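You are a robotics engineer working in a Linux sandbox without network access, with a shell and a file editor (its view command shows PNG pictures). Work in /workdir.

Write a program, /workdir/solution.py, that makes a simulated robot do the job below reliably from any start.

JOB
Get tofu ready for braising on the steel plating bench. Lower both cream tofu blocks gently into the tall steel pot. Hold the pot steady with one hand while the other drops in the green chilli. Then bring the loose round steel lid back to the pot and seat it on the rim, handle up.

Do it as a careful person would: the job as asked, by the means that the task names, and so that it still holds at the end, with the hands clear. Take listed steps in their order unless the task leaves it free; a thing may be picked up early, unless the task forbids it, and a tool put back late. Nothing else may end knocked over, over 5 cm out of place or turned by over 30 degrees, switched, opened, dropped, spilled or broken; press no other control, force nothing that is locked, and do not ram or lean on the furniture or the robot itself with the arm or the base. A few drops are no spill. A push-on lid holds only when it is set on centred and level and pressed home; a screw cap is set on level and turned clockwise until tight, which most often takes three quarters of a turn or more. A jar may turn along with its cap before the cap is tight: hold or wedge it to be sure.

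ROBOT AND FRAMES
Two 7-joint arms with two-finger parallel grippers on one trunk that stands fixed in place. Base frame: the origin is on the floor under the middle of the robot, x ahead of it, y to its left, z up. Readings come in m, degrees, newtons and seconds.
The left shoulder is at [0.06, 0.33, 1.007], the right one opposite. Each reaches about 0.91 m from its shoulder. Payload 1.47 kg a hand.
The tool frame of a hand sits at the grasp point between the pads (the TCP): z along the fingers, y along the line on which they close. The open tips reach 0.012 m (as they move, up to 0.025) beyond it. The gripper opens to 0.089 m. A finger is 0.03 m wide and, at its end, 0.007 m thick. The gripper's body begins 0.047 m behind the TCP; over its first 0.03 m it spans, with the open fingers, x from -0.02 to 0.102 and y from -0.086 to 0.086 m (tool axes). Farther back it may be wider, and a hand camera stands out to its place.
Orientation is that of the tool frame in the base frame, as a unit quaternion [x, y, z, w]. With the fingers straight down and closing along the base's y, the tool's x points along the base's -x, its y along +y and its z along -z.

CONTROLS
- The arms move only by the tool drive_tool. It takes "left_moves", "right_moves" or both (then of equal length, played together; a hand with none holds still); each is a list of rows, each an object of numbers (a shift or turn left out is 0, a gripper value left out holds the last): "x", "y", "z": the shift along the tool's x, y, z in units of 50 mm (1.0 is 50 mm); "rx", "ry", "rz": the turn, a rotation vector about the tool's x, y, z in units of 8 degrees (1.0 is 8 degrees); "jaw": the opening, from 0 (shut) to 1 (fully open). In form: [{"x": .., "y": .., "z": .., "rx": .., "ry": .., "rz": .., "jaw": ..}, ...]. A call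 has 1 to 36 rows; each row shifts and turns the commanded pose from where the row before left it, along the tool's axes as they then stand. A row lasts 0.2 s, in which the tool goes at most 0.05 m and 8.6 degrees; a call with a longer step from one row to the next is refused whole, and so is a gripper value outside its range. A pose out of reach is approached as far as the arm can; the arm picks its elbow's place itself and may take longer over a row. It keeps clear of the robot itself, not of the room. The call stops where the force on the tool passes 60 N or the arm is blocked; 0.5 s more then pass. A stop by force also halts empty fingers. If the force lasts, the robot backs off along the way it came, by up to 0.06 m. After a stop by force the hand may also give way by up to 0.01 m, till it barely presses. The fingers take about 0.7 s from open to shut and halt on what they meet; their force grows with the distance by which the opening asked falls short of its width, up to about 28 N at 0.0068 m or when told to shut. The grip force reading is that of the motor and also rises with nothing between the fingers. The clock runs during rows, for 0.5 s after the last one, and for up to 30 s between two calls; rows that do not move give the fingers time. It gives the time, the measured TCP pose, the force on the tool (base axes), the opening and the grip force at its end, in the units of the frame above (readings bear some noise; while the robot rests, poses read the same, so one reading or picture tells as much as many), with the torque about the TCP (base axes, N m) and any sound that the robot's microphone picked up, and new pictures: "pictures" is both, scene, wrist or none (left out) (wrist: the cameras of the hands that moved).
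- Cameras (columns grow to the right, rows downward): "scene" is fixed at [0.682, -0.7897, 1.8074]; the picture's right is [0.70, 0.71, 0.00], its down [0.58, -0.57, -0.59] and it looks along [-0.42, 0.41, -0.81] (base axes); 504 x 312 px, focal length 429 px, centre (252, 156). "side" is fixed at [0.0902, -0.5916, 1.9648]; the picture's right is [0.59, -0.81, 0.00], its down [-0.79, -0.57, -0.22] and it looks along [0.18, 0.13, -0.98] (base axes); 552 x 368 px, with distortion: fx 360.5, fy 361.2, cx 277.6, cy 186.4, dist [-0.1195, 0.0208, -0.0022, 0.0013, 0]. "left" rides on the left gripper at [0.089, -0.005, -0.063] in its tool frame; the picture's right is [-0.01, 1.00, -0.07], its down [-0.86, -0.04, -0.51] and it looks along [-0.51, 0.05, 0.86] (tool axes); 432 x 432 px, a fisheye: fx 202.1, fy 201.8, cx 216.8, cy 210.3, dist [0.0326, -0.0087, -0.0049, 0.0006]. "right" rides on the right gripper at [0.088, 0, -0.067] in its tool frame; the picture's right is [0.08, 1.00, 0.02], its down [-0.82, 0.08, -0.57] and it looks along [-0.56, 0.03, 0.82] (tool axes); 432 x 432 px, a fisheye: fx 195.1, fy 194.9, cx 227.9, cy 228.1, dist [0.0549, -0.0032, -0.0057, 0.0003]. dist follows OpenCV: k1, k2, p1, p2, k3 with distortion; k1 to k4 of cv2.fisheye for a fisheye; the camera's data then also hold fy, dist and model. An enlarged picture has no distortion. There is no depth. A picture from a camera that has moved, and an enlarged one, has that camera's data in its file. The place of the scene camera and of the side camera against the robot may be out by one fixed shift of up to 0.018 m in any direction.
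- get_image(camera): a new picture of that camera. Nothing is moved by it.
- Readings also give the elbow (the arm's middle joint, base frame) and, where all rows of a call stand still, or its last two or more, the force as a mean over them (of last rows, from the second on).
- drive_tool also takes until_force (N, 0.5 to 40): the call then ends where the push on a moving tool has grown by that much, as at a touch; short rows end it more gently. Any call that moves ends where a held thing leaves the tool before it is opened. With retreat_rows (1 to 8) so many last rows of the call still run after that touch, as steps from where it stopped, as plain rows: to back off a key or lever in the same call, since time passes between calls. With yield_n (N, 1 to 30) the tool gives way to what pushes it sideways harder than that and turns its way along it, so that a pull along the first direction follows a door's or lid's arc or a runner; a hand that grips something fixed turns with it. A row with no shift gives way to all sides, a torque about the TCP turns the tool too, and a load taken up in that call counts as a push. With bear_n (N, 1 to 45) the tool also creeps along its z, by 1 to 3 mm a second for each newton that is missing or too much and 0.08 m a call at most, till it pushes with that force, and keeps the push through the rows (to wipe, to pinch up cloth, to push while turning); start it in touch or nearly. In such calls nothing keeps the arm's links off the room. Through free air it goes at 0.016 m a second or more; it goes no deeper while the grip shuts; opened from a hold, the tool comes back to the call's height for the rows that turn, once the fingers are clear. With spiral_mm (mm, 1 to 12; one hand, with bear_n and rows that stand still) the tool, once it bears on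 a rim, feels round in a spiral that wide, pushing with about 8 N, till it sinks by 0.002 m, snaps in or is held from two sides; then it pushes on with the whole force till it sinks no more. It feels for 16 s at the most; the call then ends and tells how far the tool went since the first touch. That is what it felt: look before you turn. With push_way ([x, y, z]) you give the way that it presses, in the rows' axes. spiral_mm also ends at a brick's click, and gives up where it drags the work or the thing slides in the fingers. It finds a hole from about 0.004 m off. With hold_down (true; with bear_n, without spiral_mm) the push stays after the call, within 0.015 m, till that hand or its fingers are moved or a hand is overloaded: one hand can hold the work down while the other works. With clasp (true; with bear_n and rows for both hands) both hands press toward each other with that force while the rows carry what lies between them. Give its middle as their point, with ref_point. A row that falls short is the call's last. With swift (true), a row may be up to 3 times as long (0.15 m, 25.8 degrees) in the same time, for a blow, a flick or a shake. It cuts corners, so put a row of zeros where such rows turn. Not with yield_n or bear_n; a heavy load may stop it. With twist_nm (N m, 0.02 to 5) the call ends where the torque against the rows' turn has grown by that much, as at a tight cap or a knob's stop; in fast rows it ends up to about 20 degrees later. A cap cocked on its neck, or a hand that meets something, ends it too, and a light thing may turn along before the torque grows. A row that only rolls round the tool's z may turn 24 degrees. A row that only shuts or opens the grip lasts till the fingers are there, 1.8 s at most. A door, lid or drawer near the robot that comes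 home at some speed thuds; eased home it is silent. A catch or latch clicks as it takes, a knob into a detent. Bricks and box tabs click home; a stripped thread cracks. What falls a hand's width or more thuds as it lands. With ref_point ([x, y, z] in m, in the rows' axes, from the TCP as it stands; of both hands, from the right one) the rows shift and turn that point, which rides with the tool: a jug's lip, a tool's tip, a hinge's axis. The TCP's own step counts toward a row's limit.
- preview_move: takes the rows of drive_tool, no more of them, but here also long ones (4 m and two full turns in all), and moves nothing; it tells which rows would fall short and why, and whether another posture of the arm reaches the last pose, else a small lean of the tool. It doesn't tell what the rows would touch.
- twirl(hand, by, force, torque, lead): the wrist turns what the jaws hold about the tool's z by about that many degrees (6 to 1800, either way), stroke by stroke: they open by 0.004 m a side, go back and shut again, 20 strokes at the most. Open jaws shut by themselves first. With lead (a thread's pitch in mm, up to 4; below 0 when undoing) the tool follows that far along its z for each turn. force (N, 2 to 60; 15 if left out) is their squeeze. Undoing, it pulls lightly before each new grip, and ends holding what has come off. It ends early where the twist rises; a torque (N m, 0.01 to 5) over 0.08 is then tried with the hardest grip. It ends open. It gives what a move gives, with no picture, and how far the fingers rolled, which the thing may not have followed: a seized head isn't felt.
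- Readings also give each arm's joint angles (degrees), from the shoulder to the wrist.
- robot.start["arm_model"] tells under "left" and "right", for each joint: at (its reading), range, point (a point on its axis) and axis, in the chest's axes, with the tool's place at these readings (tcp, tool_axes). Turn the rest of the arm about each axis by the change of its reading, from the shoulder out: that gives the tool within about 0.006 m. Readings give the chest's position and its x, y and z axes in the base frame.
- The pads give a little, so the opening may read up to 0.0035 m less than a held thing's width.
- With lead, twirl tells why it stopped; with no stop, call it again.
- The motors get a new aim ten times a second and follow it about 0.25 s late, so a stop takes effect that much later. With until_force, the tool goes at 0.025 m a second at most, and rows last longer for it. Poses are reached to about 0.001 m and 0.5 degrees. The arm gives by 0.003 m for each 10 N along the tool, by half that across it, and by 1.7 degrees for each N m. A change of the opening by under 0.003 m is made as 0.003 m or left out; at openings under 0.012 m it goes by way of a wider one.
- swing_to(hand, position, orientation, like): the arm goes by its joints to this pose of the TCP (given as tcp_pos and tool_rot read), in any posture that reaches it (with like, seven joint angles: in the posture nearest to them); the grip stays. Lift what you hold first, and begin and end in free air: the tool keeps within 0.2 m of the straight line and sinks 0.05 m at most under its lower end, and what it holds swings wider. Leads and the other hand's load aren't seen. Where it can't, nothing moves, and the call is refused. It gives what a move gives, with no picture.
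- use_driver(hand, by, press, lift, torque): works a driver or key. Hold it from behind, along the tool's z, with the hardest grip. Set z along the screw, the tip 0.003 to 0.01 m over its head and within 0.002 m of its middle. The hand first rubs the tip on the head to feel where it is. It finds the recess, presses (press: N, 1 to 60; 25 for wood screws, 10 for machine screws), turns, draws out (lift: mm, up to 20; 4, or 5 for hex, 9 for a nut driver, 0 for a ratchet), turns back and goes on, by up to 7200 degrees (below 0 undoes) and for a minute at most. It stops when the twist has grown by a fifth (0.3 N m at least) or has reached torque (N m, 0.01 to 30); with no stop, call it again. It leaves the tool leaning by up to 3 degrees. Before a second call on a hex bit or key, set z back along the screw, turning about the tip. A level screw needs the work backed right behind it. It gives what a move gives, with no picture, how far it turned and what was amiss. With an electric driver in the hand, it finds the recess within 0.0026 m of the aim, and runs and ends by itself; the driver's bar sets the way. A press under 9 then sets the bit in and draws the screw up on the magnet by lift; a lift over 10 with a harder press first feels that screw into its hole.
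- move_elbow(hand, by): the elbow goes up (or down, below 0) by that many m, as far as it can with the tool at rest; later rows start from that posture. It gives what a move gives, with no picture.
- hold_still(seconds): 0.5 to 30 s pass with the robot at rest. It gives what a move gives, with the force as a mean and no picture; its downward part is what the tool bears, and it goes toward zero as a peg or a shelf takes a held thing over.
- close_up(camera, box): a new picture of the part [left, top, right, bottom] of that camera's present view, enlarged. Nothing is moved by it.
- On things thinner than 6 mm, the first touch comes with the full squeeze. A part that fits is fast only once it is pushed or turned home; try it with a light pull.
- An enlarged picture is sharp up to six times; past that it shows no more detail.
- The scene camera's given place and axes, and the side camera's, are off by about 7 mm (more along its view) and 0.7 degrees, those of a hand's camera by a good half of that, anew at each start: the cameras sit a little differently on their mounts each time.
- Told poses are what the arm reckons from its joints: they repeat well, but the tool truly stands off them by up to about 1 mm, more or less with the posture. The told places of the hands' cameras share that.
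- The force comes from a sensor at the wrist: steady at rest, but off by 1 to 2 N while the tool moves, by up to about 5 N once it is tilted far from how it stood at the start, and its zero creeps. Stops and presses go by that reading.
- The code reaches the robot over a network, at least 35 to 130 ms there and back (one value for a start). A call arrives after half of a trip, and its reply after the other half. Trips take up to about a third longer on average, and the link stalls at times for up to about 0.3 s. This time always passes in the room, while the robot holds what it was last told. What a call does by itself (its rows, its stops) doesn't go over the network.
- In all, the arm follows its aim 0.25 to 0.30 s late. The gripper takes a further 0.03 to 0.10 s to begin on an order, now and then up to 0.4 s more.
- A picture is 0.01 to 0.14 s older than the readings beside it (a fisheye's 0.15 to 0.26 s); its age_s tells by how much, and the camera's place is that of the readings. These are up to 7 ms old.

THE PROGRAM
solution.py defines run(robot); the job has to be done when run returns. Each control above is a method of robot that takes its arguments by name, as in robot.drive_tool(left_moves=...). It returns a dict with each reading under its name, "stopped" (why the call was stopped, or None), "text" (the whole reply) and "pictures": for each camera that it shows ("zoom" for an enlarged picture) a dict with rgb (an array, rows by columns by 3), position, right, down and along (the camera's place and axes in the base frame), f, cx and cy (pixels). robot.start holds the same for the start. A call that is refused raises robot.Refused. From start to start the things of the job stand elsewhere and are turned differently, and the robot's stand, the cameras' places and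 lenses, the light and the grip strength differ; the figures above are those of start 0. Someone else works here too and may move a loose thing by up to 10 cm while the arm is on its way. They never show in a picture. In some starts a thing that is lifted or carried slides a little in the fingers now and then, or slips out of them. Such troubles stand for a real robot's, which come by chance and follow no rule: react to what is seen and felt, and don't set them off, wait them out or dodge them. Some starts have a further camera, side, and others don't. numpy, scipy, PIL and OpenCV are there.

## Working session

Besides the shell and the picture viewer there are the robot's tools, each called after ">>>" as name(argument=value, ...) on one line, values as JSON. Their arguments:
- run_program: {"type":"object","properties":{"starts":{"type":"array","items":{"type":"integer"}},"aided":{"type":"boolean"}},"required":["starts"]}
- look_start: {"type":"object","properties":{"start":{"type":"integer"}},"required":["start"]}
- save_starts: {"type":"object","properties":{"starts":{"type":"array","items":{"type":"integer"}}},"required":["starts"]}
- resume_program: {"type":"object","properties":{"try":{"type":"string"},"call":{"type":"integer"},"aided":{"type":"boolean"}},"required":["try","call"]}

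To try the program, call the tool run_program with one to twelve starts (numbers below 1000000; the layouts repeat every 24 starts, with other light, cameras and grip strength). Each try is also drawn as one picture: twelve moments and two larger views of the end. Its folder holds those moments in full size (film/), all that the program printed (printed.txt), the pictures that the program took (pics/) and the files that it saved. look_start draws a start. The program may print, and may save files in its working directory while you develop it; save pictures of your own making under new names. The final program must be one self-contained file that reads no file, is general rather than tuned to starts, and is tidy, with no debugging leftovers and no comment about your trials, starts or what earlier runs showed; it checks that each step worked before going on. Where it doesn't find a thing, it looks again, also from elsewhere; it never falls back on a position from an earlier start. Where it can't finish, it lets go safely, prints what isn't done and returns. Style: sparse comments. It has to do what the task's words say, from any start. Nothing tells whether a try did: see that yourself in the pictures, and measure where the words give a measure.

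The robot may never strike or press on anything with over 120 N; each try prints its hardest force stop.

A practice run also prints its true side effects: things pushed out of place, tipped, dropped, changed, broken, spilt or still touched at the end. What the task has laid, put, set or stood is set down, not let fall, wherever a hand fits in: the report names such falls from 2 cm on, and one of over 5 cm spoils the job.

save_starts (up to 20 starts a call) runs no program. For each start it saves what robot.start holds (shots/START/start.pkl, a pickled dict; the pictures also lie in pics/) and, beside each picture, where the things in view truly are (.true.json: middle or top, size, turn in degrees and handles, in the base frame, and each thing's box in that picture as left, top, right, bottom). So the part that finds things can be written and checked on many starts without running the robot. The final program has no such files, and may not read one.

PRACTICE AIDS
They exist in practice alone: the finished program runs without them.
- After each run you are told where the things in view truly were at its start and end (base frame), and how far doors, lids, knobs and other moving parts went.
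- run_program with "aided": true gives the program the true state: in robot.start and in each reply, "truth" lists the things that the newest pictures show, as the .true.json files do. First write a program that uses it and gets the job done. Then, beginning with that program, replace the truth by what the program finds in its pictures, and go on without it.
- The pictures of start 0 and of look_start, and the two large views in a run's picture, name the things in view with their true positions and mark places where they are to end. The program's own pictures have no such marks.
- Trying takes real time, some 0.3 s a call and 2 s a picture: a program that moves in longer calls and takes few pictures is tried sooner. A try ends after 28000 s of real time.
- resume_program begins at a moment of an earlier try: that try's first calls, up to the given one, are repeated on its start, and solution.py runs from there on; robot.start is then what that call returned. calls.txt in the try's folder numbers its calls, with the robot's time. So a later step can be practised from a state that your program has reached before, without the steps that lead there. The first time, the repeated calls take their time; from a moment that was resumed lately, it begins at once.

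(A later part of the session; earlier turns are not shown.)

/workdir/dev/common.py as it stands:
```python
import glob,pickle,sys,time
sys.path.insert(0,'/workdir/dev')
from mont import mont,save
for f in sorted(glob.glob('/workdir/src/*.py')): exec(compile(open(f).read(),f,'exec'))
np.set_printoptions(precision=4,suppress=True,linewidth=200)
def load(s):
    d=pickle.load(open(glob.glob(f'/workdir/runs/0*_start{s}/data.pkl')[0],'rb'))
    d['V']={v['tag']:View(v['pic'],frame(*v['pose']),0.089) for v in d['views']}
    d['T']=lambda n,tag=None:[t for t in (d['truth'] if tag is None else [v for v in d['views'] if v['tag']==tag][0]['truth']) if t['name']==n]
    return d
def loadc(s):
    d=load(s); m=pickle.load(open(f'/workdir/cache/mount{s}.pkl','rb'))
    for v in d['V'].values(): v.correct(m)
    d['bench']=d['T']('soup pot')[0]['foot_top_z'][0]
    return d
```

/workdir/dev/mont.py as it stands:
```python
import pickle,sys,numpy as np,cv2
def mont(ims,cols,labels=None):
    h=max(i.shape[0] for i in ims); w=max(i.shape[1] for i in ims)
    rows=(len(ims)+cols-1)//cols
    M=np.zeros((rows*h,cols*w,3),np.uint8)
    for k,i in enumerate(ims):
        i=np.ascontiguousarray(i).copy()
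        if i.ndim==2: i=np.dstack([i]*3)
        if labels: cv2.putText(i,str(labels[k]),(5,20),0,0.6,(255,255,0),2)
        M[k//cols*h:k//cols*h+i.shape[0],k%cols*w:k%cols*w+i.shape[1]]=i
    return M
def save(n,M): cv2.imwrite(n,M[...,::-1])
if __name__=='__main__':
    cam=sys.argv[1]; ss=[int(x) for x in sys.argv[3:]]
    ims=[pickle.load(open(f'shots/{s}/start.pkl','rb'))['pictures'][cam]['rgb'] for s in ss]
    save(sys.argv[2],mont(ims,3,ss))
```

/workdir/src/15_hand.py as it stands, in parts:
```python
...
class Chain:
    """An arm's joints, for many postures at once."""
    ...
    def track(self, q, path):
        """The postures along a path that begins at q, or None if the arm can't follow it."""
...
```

>>> run_program(starts=[134,137,22,121,123,124], aided=true)

```text
start 134: the program crashed; ended at 43 s after 19 calls; force stops 0; side effects: tongs was pushed out of place; tongs is still touched; tongs/arm is still touched; picture: runs/030_start134/film.png
truly, at the start (base frame, m): tofu block middle [0.565, -0.299, 0.827]; soup pot middle [0.384, -0.392, 0.902], turned -111.0 degrees; tofu block middle [0.648, -0.2, 0.829]; chilli middle [0.588, -0.092, 0.822], turned -142.0 degrees; pot lid middle [0.12, -0.682, 0.832], turned 57.0 degrees
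truly, at the end (base frame, m): tofu block middle [0.564, -0.28, 0.827]; soup pot middle [0.384, -0.392, 0.902], turned -111.0 degrees; tofu block middle [0.547, -0.314, 0.85]; chilli middle [0.588, -0.092, 0.822], turned -142.0 degrees; pot lid middle [0.12, -0.682, 0.832], turned 57.0 degrees; tongs middle [0.603, -0.18, 0.933], turned -84.0 degrees; induction plate heat dial middle [0.692, -0.41, 0.849], turned to 210.0 degrees (shut 210.0, open 0.0); side plate middle [0.735, 0.069, 0.848], turned 169.0 degrees; side plate middle [0.735, 0.069, 0.837], turned -49.0 degrees; side plate middle [0.736, 0.07, 0.826], turned 164.0 degrees; bench cloth middle [0.639, -0.642, 0.814], its own corners [[0.736, -0.595, 0.813], [0.735, -0.596, 0.815], [0.601, -0.741, 0.815], [0.604, -0.743, 0.813]], 53% lying open; induction plate middle [0.877, -0.466, 0.845], turned -131.0 degrees; rice bowl middle [0.405, -0.341, 0.624], turned 88.0 degrees; sizzle plate middle [0.892, -0.479, 0.896], turned 139.0 degrees; rice bowl middle [0.405, -0.341, 0.61], turned -30.0 degrees; sizzle board middle [0.724, -0.013, 0.61], turned -117.0 degrees
truly, parts that move: induction plate heat dial turns from 210 (shut) to 0 (open) degrees: 210 at the start, 210 to 210 on the way, 210 at the end
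entry 0.208 way 45 gap 0.0180 [[15.0, -4.0, -2.0]] [[14.0, -5.0, -2.0]] (None, 1, np.float64(0.164), np.float64(-0.1144664661211626)) [ 3.3 15.7  7.5]
Traceback (most recent call last):
  File "solution.py", line 1591, in run
    near.jaw(0.03); near.move(raised(near.pose, 0.08), 0.02)
                    ~~~~~~~~~^^^^^^^^^^^^^^^^^^^^^^^^^^^^^^^
  File "solution.py", line 924, in move
    raise Trouble(f"the {self.name} arm fell short")
<run_path>.Trouble: the right arm fell short

start 137: the program ran to its end; ended at 44 s after 23 calls; force stops 0; side effects: tofu on the floor; tongs was pushed out of place; tongs is still touched; tongs/arm is still touched; picture: runs/030_start137/film.png
truly, at the start (base frame, m): tofu block middle [0.521, -0.342, 0.841]; soup pot middle [0.424, -0.532, 0.916], turned 113.0 degrees; tofu block middle [0.615, -0.251, 0.841]; chilli middle [0.301, -0.364, 0.836], turned 3.0 degrees; pot lid middle [0.115, -0.644, 0.846], turned 74.0 degrees
truly, at the end (base frame, m): tofu block middle [0.521, -0.342, 0.841]; soup pot middle [0.424, -0.532, 0.916], turned 113.0 degrees; tofu block middle [0.652, -0.278, 0.021]; chilli middle [0.301, -0.364, 0.836], turned 3.0 degrees; pot lid middle [0.115, -0.644, 0.846], turned 74.0 degrees; tongs middle [0.522, 0.13, 0.926], turned -73.0 degrees; induction plate heat dial middle [0.638, -0.464, 0.862], turned to 210.0 degrees (shut 210.0, open 0.0); bench cloth middle [0.563, -0.691, 0.827], its own corners [[0.665, -0.652, 0.826], [0.664, -0.653, 0.828], [0.517, -0.786, 0.828], [0.519, -0.788, 0.826]], 53% lying open; induction plate middle [0.817, -0.537, 0.858], turned -136.0 degrees; sizzle plate middle [0.831, -0.551, 0.909], turned 134.0 degrees; side plate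 middle [0.749, 0.008, 0.861], turned 120.0 degrees; side plate middle [0.749, 0.007, 0.85], turned -98.0 degrees; side plate middle [0.75, 0.007, 0.839], turned 115.0 degrees; rice bowl middle [0.883, 0.141, 0.864], turned -23.0 degrees; rice bowl middle [0.884, 0.141, 0.85], turned 177.0 degrees; side plate middle [0.691, -0.781, 0.839], turned 134.0 degrees
truly, parts that move: induction plate heat dial turns from 210 (shut) to 0 (open) degrees: 210 at the start, 210 to 210 on the way, 210 at the end
entry 0.178 way -45 gap 0.0179 [[15.0, 3.0, 0.0]] [[15.0, 4.0, -2.0]] (None, 2, np.float64(0.145), np.float64(-0.15255483477739898)) [-0.1 -0.5 -0.1]
landed [[ 0.444 -0.107  0.055]]

start 22: the program ran to its end; ended at 49 s after 23 calls; force stops 0; side effects: tofu on the floor; tongs was pushed out of place; tongs is still touched; tongs/arm is still touched; picture: runs/030_start22/film.png
truly, at the start (base frame, m): tofu block middle [0.57, -0.284, 0.839]; soup pot middle [0.43, -0.391, 0.915], turned 58.0 degrees; tofu block middle [0.656, -0.186, 0.84]; chilli middle [0.694, -0.07, 0.835], turned 177.0 degrees; pot lid middle [0.234, -0.567, 0.845], turned 61.0 degrees
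truly, at the end (base frame, m): tofu block middle [0.57, -0.284, 0.839]; soup pot middle [0.43, -0.391, 0.915], turned 58.0 degrees; tofu block middle [0.804, 0.433, 0.019]; chilli middle [0.694, -0.07, 0.835], turned 177.0 degrees; pot lid middle [0.234, -0.567, 0.845], turned 61.0 degrees; tongs middle [0.463, 0.162, 0.953], turned -52.0 degrees; induction plate heat dial middle [0.697, -0.395, 0.861], turned to 210.0 degrees (shut 210.0, open 0.0); induction plate middle [0.882, -0.451, 0.857], turned -131.0 degrees; sizzle plate middle [0.897, -0.465, 0.908], turned 139.0 degrees; bench cloth middle [0.643, -0.628, 0.826], its own corners [[0.741, -0.58, 0.825], [0.74, -0.581, 0.827], [0.606, -0.727, 0.827], [0.608, -0.728, 0.825]], 53% lying open; side plate middle [0.547, -0.187, 0.67], turned -131.0 degrees; side plate middle [0.548, -0.188, 0.648], turned 134.0 degrees; side plate middle [0.751, 0.086, 0.86], turned 114.0 degrees; side plate middle [0.751, 0.085, 0.849], turned -104.0 degrees; side plate middle [0.548, -0.188, 0.626], turned -83.0 degrees; side plate middle [0.752, 0.085, 0.838], turned 109.0 degrees
truly, parts that move: induction plate heat dial turns from 210 (shut) to 0 (open) degrees: 210 at the start, 210 to 210 on the way, 210 at the end
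entry 0.168 way -75 gap 0.0180 [[12.0, 10.0, -1.0]] [[12.0, 8.0, -3.0]] (None, 2, np.float64(0.14), np.float64(-0.15504001000796258)) [-0.4  0.2 -0.3]
landed [[ 0.413 -0.167  0.061]]

start 121: the program ran to its end; ended at 46 s after 24 calls; force stops 0; side effects: tofu on the floor; tongs was pushed out of place; tongs is still touched; tongs/arm is still touched; picture: runs/030_start121/film.png
truly, at the start (base frame, m): tofu block middle [0.534, -0.345, 0.827]; soup pot middle [0.403, -0.518, 0.902], turned 144.0 degrees; tofu block middle [0.629, -0.252, 0.827]; chilli middle [0.536, -0.165, 0.822], turned -124.0 degrees; pot lid middle [0.159, -0.637, 0.832], turned 115.0 degrees
truly, at the end (base frame, m): tofu block middle [0.534, -0.345, 0.827]; soup pot middle [0.403, -0.518, 0.902], turned 144.0 degrees; tofu block middle [-0.007, -0.358, 0.016]; chilli middle [0.536, -0.165, 0.822], turned -124.0 degrees; pot lid middle [0.159, -0.637, 0.832], turned 115.0 degrees; tongs middle [0.493, 0.102, 0.942], turned -51.0 degrees; induction plate heat dial middle [0.652, -0.466, 0.849], turned to 210.0 degrees (shut 210.0, open 0.0); induction plate middle [0.832, -0.536, 0.844], turned -136.0 degrees; sizzle plate middle [0.846, -0.55, 0.895], turned 134.0 degrees; bench cloth middle [0.581, -0.694, 0.813], its own corners [[0.682, -0.654, 0.813], [0.681, -0.654, 0.815], [0.536, -0.789, 0.815], [0.538, -0.791, 0.813]], 53% lying open; side plate middle [0.527, -0.257, 0.658], turned -160.0 degrees; side plate middle [0.527, -0.258, 0.647], turned 117.0 degrees; side plate middle [0.527, -0.258, 0.636], turned 105.0 degrees; side plate middle [0.528, -0.258, 0.625], turned -138.0 degrees; side plate middle [0.527, -0.258, 0.614], turned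 -111.0 degrees; side plate middle [0.762, -0.002, 0.847], turned -151.0 degrees
truly, parts that move: induction plate heat dial turns from 210 (shut) to 0 (open) degrees: 210 at the start, 210 to 210 on the way, 210 at the end
entry 0.164 way -60 gap 0.0179 [[13.0, 9.0, -0.0]] [[13.0, 10.0, -1.0]] (None, 2, np.float64(0.128), np.float64(-0.16760328883890502)) [0.  0.3 0. ]
landed [[ 0.379 -0.207  0.048]]

start 123: the program crashed; ended at 7 s after 2 calls; force stops 0; side effects: none; picture: runs/030_start123/film.png
truly, at the start (base frame, m): tofu block middle [0.557, -0.275, 0.833]; soup pot middle [0.424, -0.371, 0.908], turned 125.0 degrees; tofu block middle [0.644, -0.175, 0.833]; chilli middle [0.56, -0.065, 0.828], turned 129.0 degrees; pot lid middle [0.262, -0.527, 0.838], turned 159.0 degrees
truly, at the end (base frame, m): tofu block middle [0.557, -0.275, 0.833]; soup pot middle [0.424, -0.371, 0.908], turned 125.0 degrees; tofu block middle [0.644, -0.175, 0.833]; chilli middle [0.56, -0.065, 0.828], turned 129.0 degrees; pot lid middle [0.262, -0.527, 0.838], turned 159.0 degrees; induction plate heat dial middle [0.685, -0.386, 0.855], turned to 210.0 degrees (shut 210.0, open 0.0)
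truly, parts that move: induction plate heat dial turns from 210 (shut) to 0 (open) degrees: 210 at the start, 210 to 210 on the way, 210 at the end
Traceback (most recent call last):
  File "solution.py", line 1577, in run
    grip, (_, hold, end, clamp) = first(((grip, plan) for grip, plan in plans if plan), "x")
                                  ~~~~~^^^^^^^^^^^^^^^^^^^^^^^^^^^^^^^^^^^^^^^^^^^^^^^^^^^^^
  File "solution.py", line 1219, in first
    raise Trouble(f"there is no room to {what}")
<run_path>.Trouble: there is no room to x

start 124: the program ran to its end; ended at 44 s after 23 calls; force stops 0; side effects: tofu on the floor; tongs was pushed out of place; tongs is still touched; tongs/arm is still touched; picture: runs/030_start124/film.png
truly, at the start (base frame, m): tofu block middle [0.57, -0.334, 0.831]; soup pot middle [0.435, -0.393, 0.906], turned -39.0 degrees; tofu block middle [0.657, -0.238, 0.832]; chilli middle [0.671, -0.092, 0.826], turned -168.0 degrees; pot lid middle [0.208, -0.606, 0.836], turned -66.0 degrees
truly, at the end (base frame, m): tofu block middle [0.57, -0.334, 0.831]; soup pot middle [0.435, -0.393, 0.906], turned -39.0 degrees; tofu block middle [0.139, 0.262, 0.011]; chilli middle [0.671, -0.092, 0.826], turned -168.0 degrees; pot lid middle [0.208, -0.606, 0.836], turned -66.0 degrees; tongs middle [0.412, 0.055, 0.939], turned -37.0 degrees; induction plate heat dial middle [0.695, -0.447, 0.853], turned to 210.0 degrees (shut 210.0, open 0.0); induction plate middle [0.88, -0.506, 0.849], turned -132.0 degrees; sizzle plate middle [0.895, -0.52, 0.899], turned 138.0 degrees; bench cloth middle [0.639, -0.679, 0.818], its own corners [[0.737, -0.633, 0.817], [0.736, -0.634, 0.819], [0.599, -0.777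, 0.819], [0.602, -0.779, 0.817]], 53% lying open; side plate middle [0.609, -0.247, 0.607], turned 54.0 degrees; rice bowl middle [0.426, -0.412, 0.628], turned -5.0 degrees; rice bowl middle [0.426, -0.412, 0.614], turned -123.0 degrees; side plate middle [0.61, -0.247, 0.585], turned -132.0 degrees; rice bowl middle [0.427, -0.413, 0.6], turned -146.0 degrees; side plate middle [0.772, -0.759, 0.83], turned 138.0 degrees
truly, parts that move: induction plate heat dial turns from 210 (shut) to 0 (open) degrees: 210 at the start, 210 to 210 on the way, 210 at the end
entry 0.216 way -75 gap 0.0180 [[12.0, 10.0, -0.0]] [[11.0, 11.0, -2.0]] (None, 1, np.float64(0.157), np.float64(-0.1390852712219811)) [ 1.4 -1.3 -0.8]
landed [[ 0.37  -0.2    0.045]]
```

```bash
cd /workdir
cat > dev/t_track.py <<'E'
from common import *
import glob
for f in [g for a in sys.argv[1:] for g in sorted(glob.glob(f'/workdir/runs/{a}*/rec.pkl'))]:
    R=pickle.load(open(f,'rb')); ch={h:Chain(R['start'],h) for h in('left','right')}; out=[]
    for h,q0,path,q1 in R['follows']:
        q=ch[h].track(np.radians(q0),path)
        if q is None: out.append('None'); continue
        e=np.abs(np.degrees(q[-1])-q1).max()
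        if e>8: out.append('%s n%d %s->%s pred %s'%(h[0],len(path),q0.astype(int),q1.astype(int),np.degrees(q[-1]).astype(int)))
    print(f.split('/')[-2],len(R['follows']),*out,sep='\n  ')
E
cd dev; python3 t_track.py 021
```

```text
021_start1
  13
021_start14
  53
021_start17
  13
021_start8
  8
```

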